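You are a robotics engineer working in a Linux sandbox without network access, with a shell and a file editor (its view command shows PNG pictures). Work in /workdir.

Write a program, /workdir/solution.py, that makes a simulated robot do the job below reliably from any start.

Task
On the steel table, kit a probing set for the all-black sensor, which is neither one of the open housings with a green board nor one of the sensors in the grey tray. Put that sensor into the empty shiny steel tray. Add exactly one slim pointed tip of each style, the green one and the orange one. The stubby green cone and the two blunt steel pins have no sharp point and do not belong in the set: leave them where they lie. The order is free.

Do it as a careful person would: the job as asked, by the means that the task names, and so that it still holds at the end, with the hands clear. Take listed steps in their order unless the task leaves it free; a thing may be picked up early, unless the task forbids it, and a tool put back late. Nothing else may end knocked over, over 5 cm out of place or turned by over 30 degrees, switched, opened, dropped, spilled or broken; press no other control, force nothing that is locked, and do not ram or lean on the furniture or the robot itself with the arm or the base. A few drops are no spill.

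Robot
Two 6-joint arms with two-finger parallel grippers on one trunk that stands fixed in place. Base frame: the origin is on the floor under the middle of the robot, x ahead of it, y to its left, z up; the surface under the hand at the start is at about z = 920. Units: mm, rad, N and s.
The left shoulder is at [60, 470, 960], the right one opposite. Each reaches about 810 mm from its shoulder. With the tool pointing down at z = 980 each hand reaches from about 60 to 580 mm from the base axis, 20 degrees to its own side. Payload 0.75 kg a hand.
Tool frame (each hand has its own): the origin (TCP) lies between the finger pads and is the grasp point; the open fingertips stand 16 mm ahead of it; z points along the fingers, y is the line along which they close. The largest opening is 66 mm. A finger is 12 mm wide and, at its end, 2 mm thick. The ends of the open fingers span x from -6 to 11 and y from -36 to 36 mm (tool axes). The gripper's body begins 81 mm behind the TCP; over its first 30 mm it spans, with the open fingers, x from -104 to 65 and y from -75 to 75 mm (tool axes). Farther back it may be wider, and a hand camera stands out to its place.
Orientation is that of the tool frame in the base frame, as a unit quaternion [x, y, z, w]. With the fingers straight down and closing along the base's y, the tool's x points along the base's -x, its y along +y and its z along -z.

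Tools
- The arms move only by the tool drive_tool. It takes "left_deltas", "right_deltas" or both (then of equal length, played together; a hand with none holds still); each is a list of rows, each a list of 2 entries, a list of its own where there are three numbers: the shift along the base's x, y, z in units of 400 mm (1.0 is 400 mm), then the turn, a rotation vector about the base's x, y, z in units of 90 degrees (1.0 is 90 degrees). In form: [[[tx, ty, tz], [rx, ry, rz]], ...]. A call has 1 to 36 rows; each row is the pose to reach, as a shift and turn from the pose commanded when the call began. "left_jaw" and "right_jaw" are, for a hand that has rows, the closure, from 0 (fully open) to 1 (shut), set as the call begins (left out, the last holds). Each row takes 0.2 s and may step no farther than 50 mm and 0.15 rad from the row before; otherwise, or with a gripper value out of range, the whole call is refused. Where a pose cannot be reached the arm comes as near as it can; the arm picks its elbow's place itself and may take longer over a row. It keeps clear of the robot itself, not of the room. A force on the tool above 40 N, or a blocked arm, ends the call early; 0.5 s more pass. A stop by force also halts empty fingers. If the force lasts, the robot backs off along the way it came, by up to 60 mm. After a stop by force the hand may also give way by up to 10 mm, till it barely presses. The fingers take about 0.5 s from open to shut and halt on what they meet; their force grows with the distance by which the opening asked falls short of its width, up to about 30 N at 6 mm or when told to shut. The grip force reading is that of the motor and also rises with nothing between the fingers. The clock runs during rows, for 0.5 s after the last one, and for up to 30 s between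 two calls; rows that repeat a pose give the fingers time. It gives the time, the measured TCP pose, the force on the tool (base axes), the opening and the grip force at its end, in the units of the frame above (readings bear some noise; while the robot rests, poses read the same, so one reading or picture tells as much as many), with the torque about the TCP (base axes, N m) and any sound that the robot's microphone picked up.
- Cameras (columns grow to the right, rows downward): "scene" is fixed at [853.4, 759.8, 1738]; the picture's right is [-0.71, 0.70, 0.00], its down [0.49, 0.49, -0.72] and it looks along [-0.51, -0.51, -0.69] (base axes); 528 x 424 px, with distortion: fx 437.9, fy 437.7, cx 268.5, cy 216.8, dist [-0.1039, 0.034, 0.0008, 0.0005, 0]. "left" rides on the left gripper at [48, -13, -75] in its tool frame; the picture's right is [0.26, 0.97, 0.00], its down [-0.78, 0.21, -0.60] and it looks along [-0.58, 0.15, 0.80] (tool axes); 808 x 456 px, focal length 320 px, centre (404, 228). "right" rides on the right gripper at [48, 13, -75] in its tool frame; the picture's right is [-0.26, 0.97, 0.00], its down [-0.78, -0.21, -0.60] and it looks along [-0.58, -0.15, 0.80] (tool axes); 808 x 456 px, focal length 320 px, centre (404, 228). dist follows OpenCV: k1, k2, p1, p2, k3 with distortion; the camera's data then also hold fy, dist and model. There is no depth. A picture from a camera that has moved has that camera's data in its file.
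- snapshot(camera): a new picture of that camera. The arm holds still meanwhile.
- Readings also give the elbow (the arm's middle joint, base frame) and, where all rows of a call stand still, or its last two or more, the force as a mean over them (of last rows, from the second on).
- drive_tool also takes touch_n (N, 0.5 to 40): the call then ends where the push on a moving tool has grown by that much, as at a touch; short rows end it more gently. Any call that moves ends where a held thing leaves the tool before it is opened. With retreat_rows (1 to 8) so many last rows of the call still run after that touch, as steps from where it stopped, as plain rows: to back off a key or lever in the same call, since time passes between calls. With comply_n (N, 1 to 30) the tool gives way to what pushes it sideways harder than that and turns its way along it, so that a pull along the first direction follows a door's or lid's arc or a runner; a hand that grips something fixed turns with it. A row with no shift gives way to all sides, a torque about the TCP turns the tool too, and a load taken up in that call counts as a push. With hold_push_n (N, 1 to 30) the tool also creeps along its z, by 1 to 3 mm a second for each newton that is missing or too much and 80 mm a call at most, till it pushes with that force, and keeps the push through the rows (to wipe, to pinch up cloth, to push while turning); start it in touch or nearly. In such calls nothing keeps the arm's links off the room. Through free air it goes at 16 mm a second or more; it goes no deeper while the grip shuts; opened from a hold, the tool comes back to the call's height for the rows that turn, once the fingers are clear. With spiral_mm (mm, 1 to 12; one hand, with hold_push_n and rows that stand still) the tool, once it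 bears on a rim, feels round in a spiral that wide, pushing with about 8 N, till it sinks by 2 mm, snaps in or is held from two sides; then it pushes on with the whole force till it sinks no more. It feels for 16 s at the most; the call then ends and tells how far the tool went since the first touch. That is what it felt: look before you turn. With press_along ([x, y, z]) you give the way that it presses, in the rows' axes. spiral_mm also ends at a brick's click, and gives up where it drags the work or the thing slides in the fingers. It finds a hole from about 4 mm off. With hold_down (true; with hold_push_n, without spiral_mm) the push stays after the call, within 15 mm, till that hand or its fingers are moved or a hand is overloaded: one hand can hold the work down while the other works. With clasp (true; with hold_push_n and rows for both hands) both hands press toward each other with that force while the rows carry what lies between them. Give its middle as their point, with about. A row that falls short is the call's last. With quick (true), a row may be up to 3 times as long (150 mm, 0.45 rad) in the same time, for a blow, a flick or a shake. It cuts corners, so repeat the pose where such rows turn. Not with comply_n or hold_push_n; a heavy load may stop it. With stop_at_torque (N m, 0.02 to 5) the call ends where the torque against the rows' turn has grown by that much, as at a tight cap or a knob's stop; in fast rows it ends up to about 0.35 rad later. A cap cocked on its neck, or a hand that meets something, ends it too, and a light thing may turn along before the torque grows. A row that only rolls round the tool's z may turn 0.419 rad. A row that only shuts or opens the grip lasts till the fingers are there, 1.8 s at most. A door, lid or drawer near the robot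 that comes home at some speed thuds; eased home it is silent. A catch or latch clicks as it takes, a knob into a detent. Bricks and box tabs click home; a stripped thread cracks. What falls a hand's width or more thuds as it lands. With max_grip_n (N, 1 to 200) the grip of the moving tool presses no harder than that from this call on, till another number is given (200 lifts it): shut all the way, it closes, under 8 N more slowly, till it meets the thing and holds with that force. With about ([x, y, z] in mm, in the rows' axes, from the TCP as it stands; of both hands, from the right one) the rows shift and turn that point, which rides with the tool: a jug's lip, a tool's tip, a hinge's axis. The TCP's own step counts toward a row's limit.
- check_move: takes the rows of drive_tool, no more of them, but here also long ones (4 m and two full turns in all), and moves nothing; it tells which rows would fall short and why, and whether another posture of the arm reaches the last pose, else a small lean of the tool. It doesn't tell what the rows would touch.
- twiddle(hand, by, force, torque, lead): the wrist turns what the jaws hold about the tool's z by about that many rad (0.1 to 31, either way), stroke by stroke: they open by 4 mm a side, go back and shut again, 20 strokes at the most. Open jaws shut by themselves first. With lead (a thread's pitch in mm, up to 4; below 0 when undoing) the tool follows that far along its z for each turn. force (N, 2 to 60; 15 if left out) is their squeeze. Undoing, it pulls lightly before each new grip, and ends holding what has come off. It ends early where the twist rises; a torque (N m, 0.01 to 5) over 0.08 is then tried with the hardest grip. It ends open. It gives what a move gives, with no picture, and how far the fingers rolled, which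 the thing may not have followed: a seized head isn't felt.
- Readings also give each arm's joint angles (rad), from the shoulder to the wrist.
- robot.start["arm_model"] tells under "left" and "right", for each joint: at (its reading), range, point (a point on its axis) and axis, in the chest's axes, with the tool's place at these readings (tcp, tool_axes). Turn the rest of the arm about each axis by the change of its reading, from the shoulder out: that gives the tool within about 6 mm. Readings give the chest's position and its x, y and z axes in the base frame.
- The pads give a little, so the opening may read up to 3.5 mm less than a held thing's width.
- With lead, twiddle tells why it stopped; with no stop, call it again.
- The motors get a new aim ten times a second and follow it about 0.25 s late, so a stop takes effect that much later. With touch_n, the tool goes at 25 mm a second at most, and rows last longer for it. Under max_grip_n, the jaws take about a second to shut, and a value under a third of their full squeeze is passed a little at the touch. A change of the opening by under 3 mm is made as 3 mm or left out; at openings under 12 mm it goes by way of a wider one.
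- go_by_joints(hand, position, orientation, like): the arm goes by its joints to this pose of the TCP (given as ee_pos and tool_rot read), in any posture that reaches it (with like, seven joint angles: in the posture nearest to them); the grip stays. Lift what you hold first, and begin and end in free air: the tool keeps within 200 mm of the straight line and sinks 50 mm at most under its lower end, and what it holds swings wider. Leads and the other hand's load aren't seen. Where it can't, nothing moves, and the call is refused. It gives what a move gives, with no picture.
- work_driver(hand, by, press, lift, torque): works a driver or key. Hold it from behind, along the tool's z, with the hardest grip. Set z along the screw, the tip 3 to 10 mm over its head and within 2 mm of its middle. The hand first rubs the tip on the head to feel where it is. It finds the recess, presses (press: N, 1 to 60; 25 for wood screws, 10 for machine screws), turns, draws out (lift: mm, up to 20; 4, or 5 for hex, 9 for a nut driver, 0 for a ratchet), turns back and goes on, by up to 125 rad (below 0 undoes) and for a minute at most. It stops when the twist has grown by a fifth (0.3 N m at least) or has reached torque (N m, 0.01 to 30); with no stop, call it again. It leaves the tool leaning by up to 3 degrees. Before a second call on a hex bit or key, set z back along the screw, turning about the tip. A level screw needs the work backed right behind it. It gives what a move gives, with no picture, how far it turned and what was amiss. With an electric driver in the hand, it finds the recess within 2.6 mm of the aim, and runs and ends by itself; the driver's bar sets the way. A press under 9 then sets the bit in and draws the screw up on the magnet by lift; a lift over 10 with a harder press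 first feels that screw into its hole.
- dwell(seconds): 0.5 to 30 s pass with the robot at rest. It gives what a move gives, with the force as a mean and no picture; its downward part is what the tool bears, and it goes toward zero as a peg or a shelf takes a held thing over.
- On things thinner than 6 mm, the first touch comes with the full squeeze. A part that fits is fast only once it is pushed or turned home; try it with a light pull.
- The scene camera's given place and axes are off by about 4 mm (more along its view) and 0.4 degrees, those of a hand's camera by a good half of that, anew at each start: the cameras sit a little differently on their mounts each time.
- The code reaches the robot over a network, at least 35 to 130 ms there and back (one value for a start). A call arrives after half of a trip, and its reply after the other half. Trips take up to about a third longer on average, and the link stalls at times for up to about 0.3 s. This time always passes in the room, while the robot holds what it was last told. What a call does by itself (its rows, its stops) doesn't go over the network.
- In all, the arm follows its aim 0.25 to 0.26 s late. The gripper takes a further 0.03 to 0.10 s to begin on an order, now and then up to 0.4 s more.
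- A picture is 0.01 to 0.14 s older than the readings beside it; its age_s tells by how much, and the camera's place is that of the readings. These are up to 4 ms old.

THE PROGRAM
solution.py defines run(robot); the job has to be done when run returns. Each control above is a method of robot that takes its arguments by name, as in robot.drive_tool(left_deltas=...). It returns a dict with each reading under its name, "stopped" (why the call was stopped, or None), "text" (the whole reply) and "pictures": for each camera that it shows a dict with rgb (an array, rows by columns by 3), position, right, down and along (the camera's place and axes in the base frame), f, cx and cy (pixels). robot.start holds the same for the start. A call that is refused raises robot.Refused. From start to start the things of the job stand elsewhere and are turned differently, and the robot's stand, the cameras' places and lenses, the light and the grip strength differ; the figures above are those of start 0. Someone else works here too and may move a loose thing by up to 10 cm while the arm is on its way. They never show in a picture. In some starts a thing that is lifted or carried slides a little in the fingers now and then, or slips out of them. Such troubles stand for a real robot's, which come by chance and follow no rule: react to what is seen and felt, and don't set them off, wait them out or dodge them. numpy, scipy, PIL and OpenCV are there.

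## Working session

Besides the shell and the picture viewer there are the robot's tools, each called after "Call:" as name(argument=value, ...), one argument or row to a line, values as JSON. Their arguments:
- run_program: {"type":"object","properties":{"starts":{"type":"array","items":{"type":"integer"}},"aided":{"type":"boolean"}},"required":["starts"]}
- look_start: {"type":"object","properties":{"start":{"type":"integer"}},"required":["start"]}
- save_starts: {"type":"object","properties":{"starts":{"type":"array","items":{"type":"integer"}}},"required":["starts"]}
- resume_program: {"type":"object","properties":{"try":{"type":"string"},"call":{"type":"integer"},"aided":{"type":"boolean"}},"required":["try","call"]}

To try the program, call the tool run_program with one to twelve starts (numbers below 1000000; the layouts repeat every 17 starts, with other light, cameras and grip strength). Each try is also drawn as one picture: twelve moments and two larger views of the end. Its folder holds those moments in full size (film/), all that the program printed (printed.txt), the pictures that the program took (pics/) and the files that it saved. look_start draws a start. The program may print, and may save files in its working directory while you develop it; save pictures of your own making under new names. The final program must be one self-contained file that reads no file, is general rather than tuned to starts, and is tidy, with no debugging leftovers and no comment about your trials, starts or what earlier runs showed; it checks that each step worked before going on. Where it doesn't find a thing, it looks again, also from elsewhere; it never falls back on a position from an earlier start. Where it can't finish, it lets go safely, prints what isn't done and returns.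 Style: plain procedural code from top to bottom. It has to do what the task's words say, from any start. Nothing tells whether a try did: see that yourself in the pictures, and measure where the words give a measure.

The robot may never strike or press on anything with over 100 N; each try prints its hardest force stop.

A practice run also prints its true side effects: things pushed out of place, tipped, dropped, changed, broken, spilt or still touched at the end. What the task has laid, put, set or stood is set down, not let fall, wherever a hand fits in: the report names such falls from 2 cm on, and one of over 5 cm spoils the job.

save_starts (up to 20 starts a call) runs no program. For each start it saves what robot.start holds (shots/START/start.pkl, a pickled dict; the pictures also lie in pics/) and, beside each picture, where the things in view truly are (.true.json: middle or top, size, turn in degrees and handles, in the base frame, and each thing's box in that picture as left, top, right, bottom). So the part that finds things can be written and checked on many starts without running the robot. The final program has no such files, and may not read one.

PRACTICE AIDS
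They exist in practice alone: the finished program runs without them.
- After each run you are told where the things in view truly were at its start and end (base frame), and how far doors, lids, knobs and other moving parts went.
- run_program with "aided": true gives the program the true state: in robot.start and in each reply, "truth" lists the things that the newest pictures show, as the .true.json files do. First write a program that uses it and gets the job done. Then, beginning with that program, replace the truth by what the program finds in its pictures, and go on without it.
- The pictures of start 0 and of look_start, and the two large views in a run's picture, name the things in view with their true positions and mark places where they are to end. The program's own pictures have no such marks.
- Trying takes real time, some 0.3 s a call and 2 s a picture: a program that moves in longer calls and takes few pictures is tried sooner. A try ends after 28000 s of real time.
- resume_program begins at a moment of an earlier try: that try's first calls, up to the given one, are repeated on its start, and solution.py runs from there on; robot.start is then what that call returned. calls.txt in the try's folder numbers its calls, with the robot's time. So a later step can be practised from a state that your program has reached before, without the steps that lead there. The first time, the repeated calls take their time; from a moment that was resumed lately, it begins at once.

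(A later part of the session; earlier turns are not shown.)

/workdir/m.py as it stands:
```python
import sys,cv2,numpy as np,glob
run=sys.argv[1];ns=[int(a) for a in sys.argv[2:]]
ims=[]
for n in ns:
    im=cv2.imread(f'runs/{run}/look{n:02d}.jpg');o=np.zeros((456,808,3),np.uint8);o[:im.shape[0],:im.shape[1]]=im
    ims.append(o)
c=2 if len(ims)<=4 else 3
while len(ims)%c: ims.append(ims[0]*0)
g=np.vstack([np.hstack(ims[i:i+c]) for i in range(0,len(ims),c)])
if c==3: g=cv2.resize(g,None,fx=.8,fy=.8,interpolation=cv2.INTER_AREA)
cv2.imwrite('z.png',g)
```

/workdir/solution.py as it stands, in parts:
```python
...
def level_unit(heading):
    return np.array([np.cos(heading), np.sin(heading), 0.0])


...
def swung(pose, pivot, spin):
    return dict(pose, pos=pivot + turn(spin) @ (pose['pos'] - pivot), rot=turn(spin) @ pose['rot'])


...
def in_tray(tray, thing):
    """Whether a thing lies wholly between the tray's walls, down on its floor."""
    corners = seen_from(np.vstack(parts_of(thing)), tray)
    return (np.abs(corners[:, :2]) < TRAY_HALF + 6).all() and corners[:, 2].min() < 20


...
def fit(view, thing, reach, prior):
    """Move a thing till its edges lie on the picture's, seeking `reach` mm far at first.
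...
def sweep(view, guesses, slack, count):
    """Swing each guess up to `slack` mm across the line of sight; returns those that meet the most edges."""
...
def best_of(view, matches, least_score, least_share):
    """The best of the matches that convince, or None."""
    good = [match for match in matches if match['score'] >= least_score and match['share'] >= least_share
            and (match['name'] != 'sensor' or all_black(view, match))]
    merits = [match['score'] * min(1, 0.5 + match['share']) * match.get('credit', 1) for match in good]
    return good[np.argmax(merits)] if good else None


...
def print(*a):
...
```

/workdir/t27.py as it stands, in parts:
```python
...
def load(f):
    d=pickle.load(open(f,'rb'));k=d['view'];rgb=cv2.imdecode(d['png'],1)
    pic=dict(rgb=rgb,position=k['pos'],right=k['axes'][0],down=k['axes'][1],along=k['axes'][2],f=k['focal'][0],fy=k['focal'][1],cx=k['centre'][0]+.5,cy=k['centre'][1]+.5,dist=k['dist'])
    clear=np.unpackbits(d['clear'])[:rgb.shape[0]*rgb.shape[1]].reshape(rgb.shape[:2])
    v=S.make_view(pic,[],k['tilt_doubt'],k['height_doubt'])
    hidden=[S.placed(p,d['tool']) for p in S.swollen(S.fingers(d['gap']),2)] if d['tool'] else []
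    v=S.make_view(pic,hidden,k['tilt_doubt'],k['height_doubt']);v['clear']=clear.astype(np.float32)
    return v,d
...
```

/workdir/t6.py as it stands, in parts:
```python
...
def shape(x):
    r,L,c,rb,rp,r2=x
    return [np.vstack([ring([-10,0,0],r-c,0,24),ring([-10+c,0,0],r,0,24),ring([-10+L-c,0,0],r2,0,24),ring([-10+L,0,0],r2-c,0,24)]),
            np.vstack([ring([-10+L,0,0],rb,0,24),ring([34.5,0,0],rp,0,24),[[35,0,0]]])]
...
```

Call:
run_program(
  starts=[1032,1033,1034,1035,1036,1037,1038,1039],
)

```text
start 1032: the program ran to its end; ended at 166 s after 90 calls; force stops 0; side effects: none; picture: runs/024_start1032/film.png
truly, at the start (base frame, mm): pressure sensor middle [544.0, 265.0, 957.0], turned -49.0 degrees; steel tray middle [447.0, 28.0, 945.0], turned -28.0 degrees; dosing nozzle middle [560.0, -167.0, 927.0], turned 0.0 degrees; dosing nozzle middle [460.0, -167.0, 927.0], turned 0.0 degrees; tumbling cone middle [674.0, -50.0, 932.0], turned -5.0 degrees; eight millimetre gauge pin middle [681.0, -163.0, 925.0], turned 0.0 degrees; nine millimetre gauge pin middle [421.0, 227.0, 926.0], turned 0.0 degrees
truly, at the end (base frame, mm): pressure sensor middle [497.0, 24.0, 961.0], turned -71.0 degrees; steel tray middle [448.0, 28.0, 945.0], turned -28.0 degrees; dosing nozzle middle [423.0, 19.0, 931.0], turned -15.0 degrees; dosing nozzle middle [385.0, 31.0, 931.0], turned -29.0 degrees; tumbling cone middle [674.0, -50.0, 932.0], turned -5.0 degrees; eight millimetre gauge pin middle [681.0, -163.0, 925.0], turned 0.0 degrees; nine millimetre gauge pin middle [421.0, 227.0, 926.0], turned 0.0 degrees; staked housing middle [640.0, -435.0, 937.0], turned -95.0 degrees; returned sensor middle [640.0, -610.0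, 961.0], turned 1.0 degrees
TEST off by [56. 18.  0.] in tool [-19.  54.  12.]
END [1, 1, 1] looks 34 clock 166.3 force 33 cpu 22 [[66.0, 42.0], [28.0, 34.0], [-36.0, -19.0]]

start 1033: the program ran to its end; ended at 243 s after 93 calls; force stops 0; side effects: none; picture: runs/024_start1033/film.png
truly, at the start (base frame, mm): pressure sensor middle [606.0, 195.0, 957.0], turned 177.0 degrees; steel tray middle [384.0, 104.0, 945.0], turned -170.0 degrees; dosing nozzle middle [560.0, -67.0, 927.0], turned 0.0 degrees; dosing nozzle middle [460.0, -67.0, 927.0], turned 0.0 degrees; tumbling cone middle [754.0, -71.0, 932.0], turned 148.0 degrees; eight millimetre gauge pin middle [681.0, -63.0, 925.0], turned 0.0 degrees; nine millimetre gauge pin middle [421.0, 327.0, 926.0], turned 0.0 degrees
truly, at the end (base frame, mm): pressure sensor middle [440.0, 134.0, 961.0], turned 161.0 degrees; steel tray middle [381.0, 105.0, 945.0], turned -170.0 degrees; dosing nozzle middle [316.0, 139.0, 931.0], turned 8.0 degrees; dosing nozzle middle [320.0, 53.0, 931.0], turned 15.0 degrees; tumbling cone middle [754.0, -71.0, 932.0], turned 148.0 degrees; eight millimetre gauge pin middle [681.0, -63.0, 925.0], turned 0.0 degrees; nine millimetre gauge pin middle [421.0, 327.0, 926.0], turned 0.0 degrees; returned sensor middle [640.0, -510.0, 961.0], turned 1.0 degrees; staked housing middle [640.0, -335.0, 937.0], turned -95.0 degrees
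TEST off by [38. 28.  0.] in tool [-5. 46.  4.]
END [7, 1, 1] looks 36 clock 242.6 force 30 cpu 99 [[-113.0, -76.0], [-104.0, 9.0], [21.0, -3.0]]
Not seen in the tray: green tip

start 1034: the program ran to its end; ended at 180 s after 91 calls; force stops 0; side effects: none; picture: runs/024_start1034/film.png
truly, at the start (base frame, mm): pressure sensor middle [596.0, 168.0, 957.0], turned -66.0 degrees; steel tray middle [390.0, -122.0, 945.0], turned 6.0 degrees; dosing nozzle middle [560.0, -267.0, 927.0], turned 0.0 degrees; dosing nozzle middle [460.0, -267.0, 927.0], turned 0.0 degrees; tumbling cone middle [685.0, -122.0, 932.0], turned -59.0 degrees; eight millimetre gauge pin middle [681.0, -263.0, 925.0], turned 0.0 degrees; nine millimetre gauge pin middle [421.0, 127.0, 926.0], turned 0.0 degrees
truly, at the end (base frame, mm): pressure sensor middle [342.0, -105.0, 961.0], turned -116.0 degrees; steel tray middle [385.0, -118.0, 945.0], turned 6.0 degrees; dosing nozzle middle [447.0, -70.0, 931.0], turned -47.0 degrees; dosing nozzle middle [446.0, -137.0, 931.0], turned -11.0 degrees; tumbling cone middle [685.0, -122.0, 932.0], turned -59.0 degrees; eight millimetre gauge pin middle [681.0, -263.0, 925.0], turned 0.0 degrees; nine millimetre gauge pin middle [421.0, 127.0, 926.0], turned 0.0 degrees; staked housing middle [640.0, -535.0, 937.0], turned -95.0 degrees; returned sensor middle [640.0, -710.0, 961.0], turned 1.0 degrees
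TEST off by [ -5. -43.   0.] in tool [-32. -17.  23.]
   UNREACHABLE [ 368.  -96. 1067.]
END [1, 1, 1] looks 34 clock 179.6 force 32 cpu 19 [[52.0, -33.0], [51.0, 38.0], [-44.0, 23.0]]

start 1035: the program ran to its end; ended at 239 s after 110 calls; force stops 0; side effects: none; picture: runs/024_start1035/film.png
truly, at the start (base frame, mm): pressure sensor middle [619.0, 207.0, 957.0], turned 179.0 degrees; steel tray middle [460.0, 50.0, 945.0], turned 0.0 degrees; dosing nozzle middle [510.0, -117.0, 927.0], turned 0.0 degrees; dosing nozzle middle [410.0, -117.0, 927.0], turned 0.0 degrees; tumbling cone middle [664.0, 99.0, 932.0], turned 119.0 degrees; eight millimetre gauge pin middle [631.0, -113.0, 925.0], turned 0.0 degrees; nine millimetre gauge pin middle [371.0, 277.0, 926.0], turned 0.0 degrees
truly, at the end (base frame, mm): pressure sensor middle [509.0, 56.0, 961.0], turned 138.0 degrees; steel tray middle [457.0, 52.0, 945.0], turned 0.0 degrees; dosing nozzle middle [428.0, 14.0, 931.0], turned 1.0 degrees; dosing nozzle middle [391.0, 16.0, 931.0], turned 2.0 degrees; tumbling cone middle [664.0, 99.0, 932.0], turned 119.0 degrees; eight millimetre gauge pin middle [631.0, -113.0, 925.0], turned 0.0 degrees; nine millimetre gauge pin middle [371.0, 277.0, 926.0], turned 0.0 degrees; returned sensor middle [590.0, -560.0, 961.0], turned 1.0 degrees; staked housing middle [590.0, -385.0, 937.0], turned -95.0 degrees; returned sensor middle [710.0, -560.0, 961.0], turned 2.0 degrees; incoming tray middle [710.0, -560.0, 930.0], turned 0.0 degrees; staked housing middle [730.0, -415.0, 937.0], turned -94.0 degrees
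STOP left stopped in row 6 (left hand): the held thing left the tool; the commanded pose is now the measured one 109.6
SLIPPED sensor [ 616.  213. 1044.]
TEST off by [42. 10.  0.] in tool [-16.  39.  11.]
END [1, 1, 2] looks 41 clock 238.5 force 35 cpu 67 [[-71.0, -46.0], [-37.0, -45.0], [47.0, 9.0]]

start 1036: the program ran to its end; ended at 174 s after 91 calls; force stops 0; side effects: none; picture: runs/024_start1036/film.png
truly, at the start (base frame, mm): pressure sensor middle [645.0, 291.0, 957.0], turned -123.0 degrees; steel tray middle [366.0, 11.0, 945.0], turned 99.0 degrees; dosing nozzle middle [510.0, -167.0, 927.0], turned 0.0 degrees; dosing nozzle middle [410.0, -167.0, 927.0], turned 0.0 degrees; tumbling cone middle [531.0, -63.0, 932.0], turned -122.0 degrees; eight millimetre gauge pin middle [631.0, -163.0, 925.0], turned 0.0 degrees; nine millimetre gauge pin middle [371.0, 227.0, 926.0], turned 0.0 degrees
truly, at the end (base frame, mm): pressure sensor middle [376.0, 35.0, 961.0], turned -154.0 degrees; steel tray middle [367.0, 10.0, 945.0], turned 100.0 degrees; dosing nozzle middle [404.0, -47.0, 931.0], turned -1.0 degrees; dosing nozzle middle [352.0, -50.0, 931.0], turned -90.0 degrees; tumbling cone middle [531.0, -63.0, 932.0], turned -122.0 degrees; eight millimetre gauge pin middle [631.0, -163.0, 925.0], turned 0.0 degrees; nine millimetre gauge pin middle [371.0, 227.0, 926.0], turned 0.0 degrees; staked housing middle [590.0, -435.0, 937.0], turned -95.0 degrees; returned sensor middle [590.0, -610.0, 961.0], turned 1.0 degrees
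TEST off by [35. 46.  0.] in tool [11. 56. -8.]
END [1, 1, 1] looks 34 clock 173.6 force 30 cpu 20 [[-54.0, 31.0], [-75.0, -29.0], [31.0, 1.0]]

start 1037: the program ran to its end; ended at 302 s after 147 calls; force stops 0; side effects: none; picture: runs/024_start1037/film.png
truly, at the start (base frame, mm): pressure sensor middle [656.0, 286.0, 957.0], turned -84.0 degrees; steel tray middle [355.0, 0.0, 945.0], turned 165.0 degrees; dosing nozzle middle [510.0, -167.0, 927.0], turned 0.0 degrees; dosing nozzle middle [410.0, -167.0, 927.0], turned 0.0 degrees; tumbling cone middle [684.0, 46.0, 932.0], turned 23.0 degrees; eight millimetre gauge pin middle [631.0, -163.0, 925.0], turned 0.0 degrees; nine millimetre gauge pin middle [371.0, 227.0, 926.0], turned 0.0 degrees; staked housing middle [590.0, -435.0, 937.0], turned -95.0 degrees
truly, at the end (base frame, mm): pressure sensor middle [372.0, -2.0, 961.0], turned -119.0 degrees; steel tray middle [350.0, 6.0, 945.0], turned 167.0 degrees; dosing nozzle middle [293.0, 62.0, 931.0], turned 12.0 degrees; dosing nozzle middle [285.0, -42.0, 946.0], turned -36.0 degrees; tumbling cone middle [684.0, 46.0, 932.0], turned 23.0 degrees; eight millimetre gauge pin middle [631.0, -163.0, 925.0], turned 0.0 degrees; nine millimetre gauge pin middle [371.0, 227.0, 926.0], turned 0.0 degrees; staked housing middle [590.0, -435.0, 937.0], turned -95.0 degrees; returned sensor middle [590.0, -610.0, 961.0], turned 1.0 degrees; returned sensor middle [710.0, -610.0, 961.0], turned 2.0 degrees
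TEST off by [34. 35.  0.] in tool [ 4. 48. -2.]
END [7, 1, 1] looks 61 clock 302.2 force 34 cpu 27 [[74.0, -40.0], [-20.0, -1.0]]
Not seen in the tray: green tip

start 1038: the program ran to its end; ended at 238 s after 106 calls; force stops 0; side effects: none; picture: runs/024_start1038/film.png
truly, at the start (base frame, mm): pressure sensor middle [623.0, 149.0, 957.0], turned -175.0 degrees; steel tray middle [330.0, -14.0, 945.0], turned -8.0 degrees; dosing nozzle middle [510.0, -217.0, 927.0], turned 0.0 degrees; dosing nozzle middle [410.0, -217.0, 927.0], turned 0.0 degrees; tumbling cone middle [706.0, 11.0, 932.0], turned -169.0 degrees; eight millimetre gauge pin middle [631.0, -213.0, 925.0], turned 0.0 degrees; nine millimetre gauge pin middle [371.0, 177.0, 926.0], turned 0.0 degrees
truly, at the end (base frame, mm): pressure sensor middle [314.0, 51.0, 979.0], turned -175.0 degrees; steel tray middle [323.0, 25.0, 945.0], turned -5.0 degrees; dosing nozzle middle [398.0, 69.0, 931.0], turned -43.0 degrees; dosing nozzle middle [374.0, -12.0, 931.0], turned -12.0 degrees; tumbling cone middle [706.0, 11.0, 932.0], turned -169.0 degrees; eight millimetre gauge pin middle [631.0, -213.0, 925.0], turned 0.0 degrees; nine millimetre gauge pin middle [371.0, 177.0, 926.0], turned 0.0 degrees; staked housing middle [590.0, -485.0, 937.0], turned -95.0 degrees; returned sensor middle [590.0, -660.0, 961.0], turned 1.0 degrees; staked housing middle [730.0, -515.0, 937.0], turned -94.0 degrees
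STOP left stopped in row 7 (left hand): the held thing left the tool; the commanded pose is now the measured one 108.7
SLIPPED sensor [ 616.  135. 1054.]
TEST off by [-6. 43.  0.] in tool [ 34.  17. -22.]
END [1, 1, 2] looks 38 clock 238.4 force 34 cpu 66 [[-42.0, 3.0], [-61.0, -36.0], [15.0, -35.0]]

start 1039: the program ran to its end; ended at 174 s after 92 calls; force stops 0; side effects: none; picture: runs/024_start1039/film.png
truly, at the start (base frame, mm): pressure sensor middle [663.0, 250.0, 957.0], turned -40.0 degrees; steel tray middle [452.0, -33.0, 945.0], turned -169.0 degrees; dosing nozzle middle [510.0, -217.0, 927.0], turned 0.0 degrees; dosing nozzle middle [410.0, -217.0, 927.0], turned 0.0 degrees; tumbling cone middle [661.0, -81.0, 932.0], turned -144.0 degrees; eight millimetre gauge pin middle [631.0, -213.0, 925.0], turned 0.0 degrees; nine millimetre gauge pin middle [371.0, 177.0, 926.0], turned 0.0 degrees
truly, at the end (base frame, mm): pressure sensor middle [471.0, -23.0, 961.0], turned -90.0 degrees; steel tray middle [447.0, -35.0, 945.0], turned -169.0 degrees; dosing nozzle middle [377.0, -20.0, 931.0], turned 29.0 degrees; dosing nozzle middle [399.0, -79.0, 931.0], turned 13.0 degrees; tumbling cone middle [661.0, -81.0, 932.0], turned -144.0 degrees; eight millimetre gauge pin middle [631.0, -213.0, 925.0], turned 0.0 degrees; nine millimetre gauge pin middle [371.0, 177.0, 926.0], turned 0.0 degrees; staked housing middle [590.0, -485.0, 937.0], turned -95.0 degrees; returned sensor middle [590.0, -660.0, 961.0], turned 1.0 degrees
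TEST off by [42.  2.  0.] in tool [-18.  36.  14.]
END [1, 1, 1] looks 35 clock 173.9 force 33 cpu 21 [[-56.0, -48.0], [-63.0, 15.0], [24.0, 7.0]]
```

```bash
cd /workdir && for s in 1038 1037; do echo == $s; awk '/OVER|TEST/{f=1} f' runs/024_start$s/log.txt | grep -v 'force\|   move' | cut -c1-140 | head -34; done; grep -h 'OVER\|wide sensor: NONE\|wide tray: NONE' runs/024*/log.txt | tr '\n' ';'
```

```text
== 1038
TEST off by [-6. 43.  0.] in tool [ 34.  17. -22.]
  set down at [ 3.1 -2.3  7. ] 3 15.4
  look 33 t=156 left sensor: NONE 0.28/0.33/1.75 0.24/0.28/1.75 0.24/0.35/1.75
  let go 15.4 [ 319.  -10. 1001.]
  look 34 t=165 left sensor: NONE 0.33/1.00/1.75 0.32/1.00/1.75 0.32/1.00/1.75
  look 35 t=195 left sensor: [325.9  27.  940.3] yaw -173 tilt 29.2 score 0.73 share 1.00 moved [ 6.4 38.5 16.3]
      twist [0.1 3.3 5.1] shift [ 12.  -36.8   1.9]
=== check
  look 36 t=218 left sensor: [326.3  27.  947.3] yaw -173 tilt 29.8 score 0.74 share 1.00 moved [ 0.3 -0.   0.3]
      twist [-0.4  4.1  5.1] shift [ 12.  -36.8   1.7]
  look 37 t=222 left orange tip: [399.   15.4 930.6] yaw 49 tilt 0.1 score 1.00 share 1.00 moved [-1.9 -0.9 -1.4]
      twist [-0.6  4.1  5.1] shift [ 12.  -36.8   3. ]
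  look 38 t=232 right green tip: [374.3 -20.4 931.4] yaw 78 tilt 0.1 score 1.00 share 1.00 moved [-8.2 41.6 -0.6]
      twist [ 1.   0.2 -2.7] shift [ 6.6  6.9 -6.7]
The sensor and both tips lie in the tray.
== 1037
  OVER [-1.  1.  0.] [-1.  1.  1.]
TEST off by [34. 35.  0.] in tool [ 4. 48. -2.]
  set down at [ 0.2 -6.2 29.4] 3 21.4
  look 27 t=132 left sensor: NONE 0.40/0.42/1.29 0.40/0.34/1.29 0.36/0.39/1.29
  look 28 t=138 left tray: [338.4 -34.2 924.1] yaw 167 tilt 0.9 score 0.62 share 0.30 moved [-29.2 -27.8   4.1]
      twist [ 6.2 -4.9 -6.1] shift [ 19.5 -14.7  -1.1]
  place [-18.  -9.  74.] lean 33.0 tilt 0.0 cost 0.0
  look 29 t=141 wide tray: [362.1   1.  919.7] yaw 167 tilt 0.0 score 0.55 share 0.84 moved [-5.6  7.3 -0.3]
  look 30 t=141 wide sensor: [369.3  20.9 999.1] yaw -113 tilt 0.5 score 0.67 share 0.61 moved [-19.1  24.5   0.1]
  OVER [-13.  17.   0.] [-6. 15.  6.]
  set down at [-1.2 -0.1  4. ] 3 17.0
  look 31 t=146 left sensor: [382.9   1.9 933.4] yaw -118 tilt 2.1 score 0.56 share 0.37 moved [-5.5  6.9  5.4]
  let go 17.0 [386.  -2. 998.]
  look 32 t=154 left sensor: [386.7   1.9 928.8] yaw -122 tilt 2.0 score 0.68 share 1.00 moved [-1.8  6.8  4.8]
      twist [ 4.9 -3.4 -6.1] shift [13.   0.5  0.4]
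=== check
  look 33 t=164 right sensor: [385.4 -10.  921.5] yaw -117 tilt 0.6 score 0.68 share 1.00 moved [ 3.1 -8.3 -2.5]
      twist [-0.6 -4.8  5.1] shift [12.2 -1.1  3.8]
  look 34 t=173 left orange tip: [306.4  50.8 934.8] yaw 101 tilt 0.2 score 1.03 share 1.00 moved [-4.1 17.3  2.8]
      twist [ 4.9 -3.2 -6.1] shift [13.   0.5 -2.4]
  look 35 t=184 right green tip: NONE 0.58/1.00/0.00 0.58/1.00/0.00 0.58/1.00/0.00
  look 36 t=187 right green tip: NONE 0.59/0.62/0.00 0.56/1.00/0.00 0.56/1.00/0.00
  look 37 t=192 right green tip: NONE 0.53/1.00/0.00 0.53/1.00/0.00 0.53/1.00/0.00
=== kit green tip 2
  look 38 t=197 wide green tip: [289.2 -45.4 928. ] yaw 170 tilt 0.0 score 0.82 share 1.00
  look 39 t=202 right green tip: NONE 0.60/0.71/0.00 0.58/1.00/0.00 0.58/1.00/0.00
  look 40 t=205 right green tip: NONE 0.62/0.55/0.00 0.56/0.76/0.00 0.54/0.69/0.00
  look 41 t=210 right green tip: NONE 0.57/1.00/0.00 0.57/1.00/0.00 0.53/1.00/0.00
=== kit green tip 3
  look 42 t=215 wide green tip: [288.4 -45.4 928. ] yaw 168 tilt 0.0 score 0.84 share 1.00
  look 43 t=219 right green tip: NONE 0.59/0.71/0.00 0.58/1.00/0.00 0.57/1.00/0.00
  look 44 t=223 right green tip: NONE 0.59/0.56/0.00 0.55/0.75/0.00 0.52/0.62/0.00
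  look 45 t=228 right green tip: NONE 0.55/1.00/0.00 0.55/1.00/0.00 0.55/1.00/0.00
=== kit green tip 4
  OVER [-4. -8. -0.] [-4. -8.  1.];  OVER [ 25. -29.  -0.] [ 21. -28.  -8.];  OVER [-1.  6.  0.] [-2.  5. -1.];  OVER [ 1.  4. -0.] [-0.  2. -1.];  OVER [ -8. -55.   0.] [  3. -33.  17.];  OVER [11.  4.  0.] [ 7.  2. -4.];  OVER [-3.  9.  0.] [-3.  8. -0.];  OVER [-9. -7.  0.] [-5. -7.  3.];  OVER [-30.  14.   0.] [-18.  15.  10.];  OVER [-1.  1.  0.] [-1.  1.  1.];  OVER [-13.  17.   0.] [-6. 15.  6.];  look 31 t=150 wide sensor: NONE 0.84/0.38/1.75 0.84/0.38/1.75 0.84/0.38/1.75;  OVER [ 1. -1.  0.] [ 1. -1.  0.];  OVER [-6. -2.  0.] [-5. -1.  1.];
```

```bash
cd /workdir && python - <<'E'
import cv2,numpy as np
ims=[]
for r,n in ((1038,31),(1038,33),(1038,35),(1037,27),(1037,35),(1037,37)):
    im=cv2.imread(f'runs/024_start{r}/look{n:02d}.jpg');o=np.zeros((456,808,3),np.uint8);o[:im.shape[0],:im.shape[1]]=im;ims.append(o)
cv2.imwrite('z.png',cv2.resize(np.vstack([np.hstack(ims[:3]),np.hstack(ims[3:])]),None,fx=.8,fy=.8,interpolation=cv2.INTER_AREA))
E
for s in 1032 1033 1034 1035 1036 1039; do echo == $s; awk '/TEST/{f=1} f' runs/024_start$s/log.txt | grep 'set down\|left sensor' | cut -c1-140 | head -5; done; grep -v 'force\|   move' runs/024_start1037/log.txt | sed -n 5,22p | cut -c1-140
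```

```text
== 1032
  set down at [-0.3 -0.2 49.1] 3 17.0
  look 26 t=125 left sensor: [501.9  21.9 973.5] yaw -82 tilt 2.5 score 0.66 share 0.36 moved [-2.6 -0.5 -0.2]
  set down at [ 2.2 -0.9 -6.4] 12 17.0
  look 30 t=144 left sensor: [496.1  26.1 921.1] yaw -67 tilt 3.2 score 0.64 share 0.36 moved [-4.2 -0.4  0.2]
  look 31 t=153 left sensor: [500.6  27.3 922.8] yaw -68 tilt 1.1 score 0.60 share 1.00 moved [ 0.3  0.8 -1.2]
== 1033
  set down at [ 0.8 -0.5  2.3] 3 17.6
  look 26 t=131 left sensor: [413.2 119.1 926.1] yaw 164 tilt 1.0 score 0.60 share 0.37 moved [ 0.7 -0.1 -0.2]
  look 27 t=141 left sensor: [411.6 120.2 921.7] yaw 163 tilt 0.9 score 0.68 share 1.00 moved [-1.   0.9 -2.3]
  look 28 t=143 left sensor: [413.8 118.6 923.6] yaw 163 tilt 0.0 score 0.69 share 1.00 moved [ 0.2 -0.1 -0.4]
== 1034
  set down at [ 1.8 -1.  11. ] 3 17.2
  look 30 t=152 left sensor: [356.4 -86.7 937.4] yaw -109 tilt 1.5 score 0.67 share 0.32 moved [-4.6  6.3 -0.6]
  look 31 t=160 left sensor: [360.2 -81.4 925.8] yaw -108 tilt 1.3 score 0.75 share 0.79 moved [-0.7 11.5  1.8]
== 1035
  set down at [ 1.4 -0.4 40.7] 3 17.7
  look 33 t=162 left sensor: [510.6  66.6 965. ] yaw 148 tilt 2.6 score 0.71 share 0.35 moved [-1.1  4.3 -0. ]
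  set down at [-0.6 -1.7  1.1] 3 17.3
  look 37 t=177 left sensor: NONE 0.51/0.47/1.54 0.51/0.46/1.54 0.48/0.28/1.54
  look 38 t=185 left sensor: [509.8  61.9 924.1] yaw 139 tilt 1.7 score 0.62 share 1.00 moved [ 3.8 -1.9  0.1]
== 1036
  set down at [ 1.6 -6.6 31.6] 3 17.3
  look 26 t=130 left sensor: NONE 0.46/0.35/1.40 0.45/0.37/1.40 0.40/0.34/1.40
  set down at [ 1.  -1.5 -4. ] 12 17.3
  look 30 t=145 left sensor: NONE 0.45/0.37/1.40 0.45/0.52/1.40 0.42/0.42/1.40
  look 31 t=154 left sensor: [376.2  43.8 925.9] yaw -154 tilt 1.0 score 0.75 share 1.00 moved [-7.2  3.5  1.9]
== 1039
  set down at [-2.1 -1.1 41.1] 3 17.9
  look 27 t=132 left sensor: [492.4 -26.2 968.3] yaw -88 tilt 9.0 score 0.65 share 0.36 moved [5.7 4.9 2.6]
  set down at [ 1.9 -1.3 -0.5] 7 17.2
  look 31 t=146 left sensor: NONE 0.53/0.37/1.55 0.52/0.34/1.55 0.49/0.37/1.55
  look 32 t=154 left sensor: [477.9 -29.6 919.5] yaw -90 tilt 1.2 score 0.59 share 1.00 moved [-9.4 -0.7 -4.5]
=== kit green tip 1
  look 5 t=10 right tray: [351.2 -11.4 907.9] yaw 160 tilt 5.4 score 0.72 share 0.67 moved [-16.5  -5.  -12.1]
      twist [-0.3 -5.4  5.1] shift [7.4 0.6 6.9]
  look 6 t=12 right green tip: [ 421.  -184.1  933.4] yaw 91 tilt 0.5 score 1.02 share 1.00 moved [0.8 0.5 5.4]
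      twist [-0.7 -5.   5.1] shift [7.4 0.6 1.6]
  grasp [ 420. -182.  936.] lean 1.0 cost 0.3 [0. 0. 0.] 0
  look 7 t=19 right green tip: [ 418.8 -185.1  929.2] yaw 90 tilt 0.2 score 1.02 share 1.00 moved [-1.5 -0.3  1.2]
      twist [-0.8 -5.   5.1] shift [7.4 0.6 0.4]
  look 8 t=22 right green tip: [ 418.  -186.   927.7] yaw 89 tilt 0.1 score 0.99 share 1.00 moved [-0.8 -0.7 -0.3]
      twist [-1.  -5.   5.2] shift [7.4 0.6 0.7]
  off at grasp [0.1 0.6 0.3] True
  gripped green tip 13.6 [ 3.  -1.1 10.4]
  look 9 t=31 right tray: [371.   -9.3 911.2] yaw 164 tilt 1.2 score 0.76 share 0.58 moved [ 3.3 -2.9 -8.8]
      twist [-0.9 -6.2  6.2] shift [3.  2.2 8.1]
  place [54. 54. 22.] lean 1.0 tilt 0.0 cost 0.1
  look 10 t=36 right tray: [365.  -6. 926.] yaw 167 tilt 3.2 score 0.75 share 0.40 moved [-2.7  0.3  6. ]
      twist [ 1.1 -3.7  4.8] shift [8.9 0.2 3.6]
  set down at [1.3 2.9 3.2] 3 13.6
```

View /workdir/z.png

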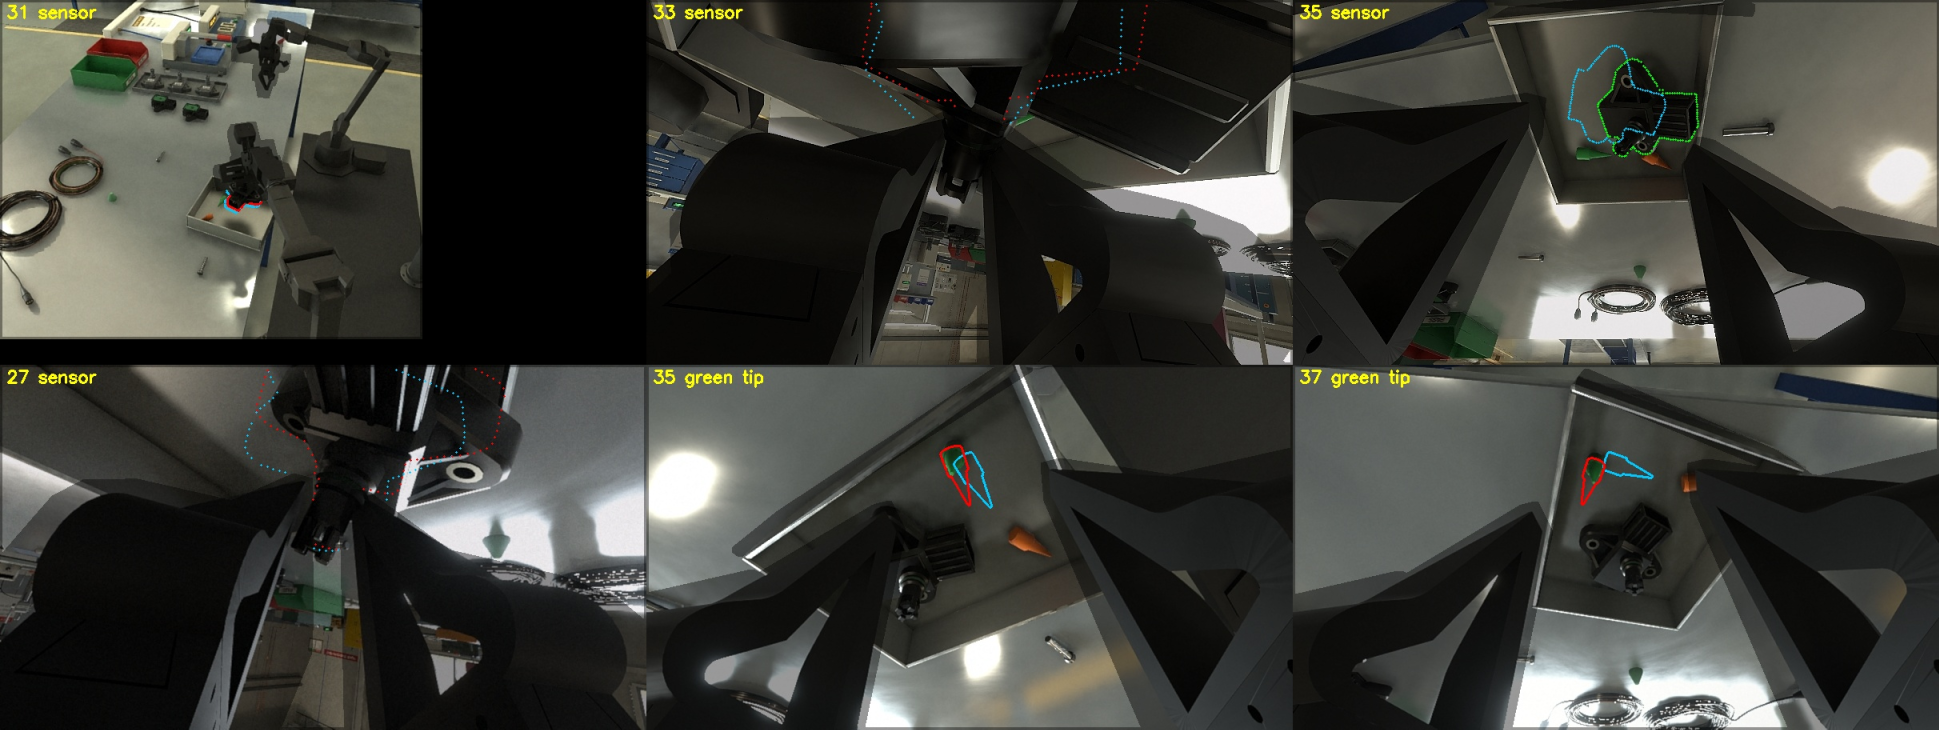

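```bash
cd /workdir && python m.py 024_start1037 11 17 26 29 31 32
cat > t42.py <<'E'
# lean test on saved looks at a kitted sensor
import os;os.environ['OMP_NUM_THREADS']='1'
import glob,pickle,re,sys,time,numpy as np,cv2
import solution as S
from t27 import load
from multiprocessing import Pool
def leaning(v,s):
    gs=[]
    for h in np.radians(np.arange(0,360,30)):
        way=S.level_unit(h);gs.append(S.swung(s,s['pos']+45*way,0.5*np.cross(S.UP,way)))
    return [S.fit(v,S.fit(v,g,7,S.grounded),4,S.grounded) for g in S.sweep(v,gs,45,8)]
def one(f):
    v,d=load(f);k=d['known']
    if d['holds'] or not S.in_tray(d['things']['tray'],k) and 'replay' not in f: return
    t0=time.time();ms=[m for m in leaning(v,k) if m['rot'][2,2]<0.97];m=S.best_of(v,ms,.2,.6);fo=d['found']
    return f,fo['score'] if fo else 0,fo is not None and 'up' in fo,m['score'] if m else 0,np.degrees(np.arccos(m['rot'][2,2])) if m else 0,time.time()-t0
if __name__=='__main__':
    fs=['runs/replay/look31.pkl','runs/replay/look32.pkl']
    for r in sorted(glob.glob('runs/01[378]*')+glob.glob('runs/02[134]*')):
        L=open(r+'/log.txt').read();L=L[L.rindex('gripped sensor'):];L=L[L.index('let go'):]
        fs+=[f'{r}/look{int(n):02d}.pkl' for n in re.findall(r'look (\d+) t=\d+ (?:left|right) sensor',L)]
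    R=[r for r in Pool(2).map(one,fs) if r];R.sort(key=lambda r:r[1]-r[3]);print(len(R))
    for r in R[:16]: print('%s was %.2f %s lean %.2f %2.0f  %.1fs'%r)
    print(np.percentile([r[1] for r in R],[0,2,5,10,25,50]))
E
python t42.py
python - <<'E'
import glob,re,numpy as np
d=[]
for f in sorted(glob.glob('/workdir/runs/0*/log.txt')):
    L=open(f).read()
    for part in L.split('gripped sensor')[1:]:
        part=part.split('let go')[0];m=re.findall(r'set down at \[.*\] \d+ (\S+)',part)
        if m: d.append((round(float(m[0])-float(part.split()[0]),1),f[14:-8]))
d.sort();print(len(d),d[:8],d[-6:])
E
```

```text
101
runs/024_start1038/look34.pkl was 0.00 False lean 0.37 23  0.3s
runs/replay/look31.pkl was 0.62 False lean 0.78 31  0.3s
runs/replay/look32.pkl was 0.64 False lean 0.78 26  0.3s
runs/021_start2018/look34.pkl was 0.52 False lean 0.55 38  0.3s
runs/021_start2018/look33.pkl was 0.54 False lean 0.55 50  0.3s
runs/024_start1038/look36.pkl was 0.74 True lean 0.73 30  0.4s
runs/024_start1032/look32.pkl was 0.59 False lean 0.58 15  0.4s
runs/017_start46/look27.pkl was 0.53 False lean 0.52 38  0.3s
runs/017_start46/look28.pkl was 0.55 False lean 0.53 45  0.5s
runs/023_start61/look25.pkl was 0.66 False lean 0.63 27  0.3s
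runs/023_start61/look26.pkl was 0.67 False lean 0.63 22  0.3s
runs/024_start1032/look31.pkl was 0.60 False lean 0.56 18  0.3s
runs/013_start36/look27.pkl was 0.62 False lean 0.56 22  0.3s
runs/013_start40/look29.pkl was 0.61 False lean 0.54 18  0.3s
runs/018_start1022/look34.pkl was 0.62 False lean 0.55 23  0.3s
runs/017_start50/look25.pkl was 0.74 False lean 0.66 18  0.3s
[0.   0.53 0.57 0.59 0.63 0.68]
89 [(-1.7, '024_start1038'), (-1.2, '011_start30'), (-0.4, '011_start21'), (-0.4, '012_start1003'), (-0.4, '013_start39'), (-0.4, '017_start44'), (-0.4, '023_start55'), (-0.4, '024_start1032')] [(0.2, '023_start65'), (0.2, '023_start66'), (0.3, '011_start0'), (0.3, '016_start1022'), (0.3, '024_start1039'), (4.1, '024_start1037')]
```

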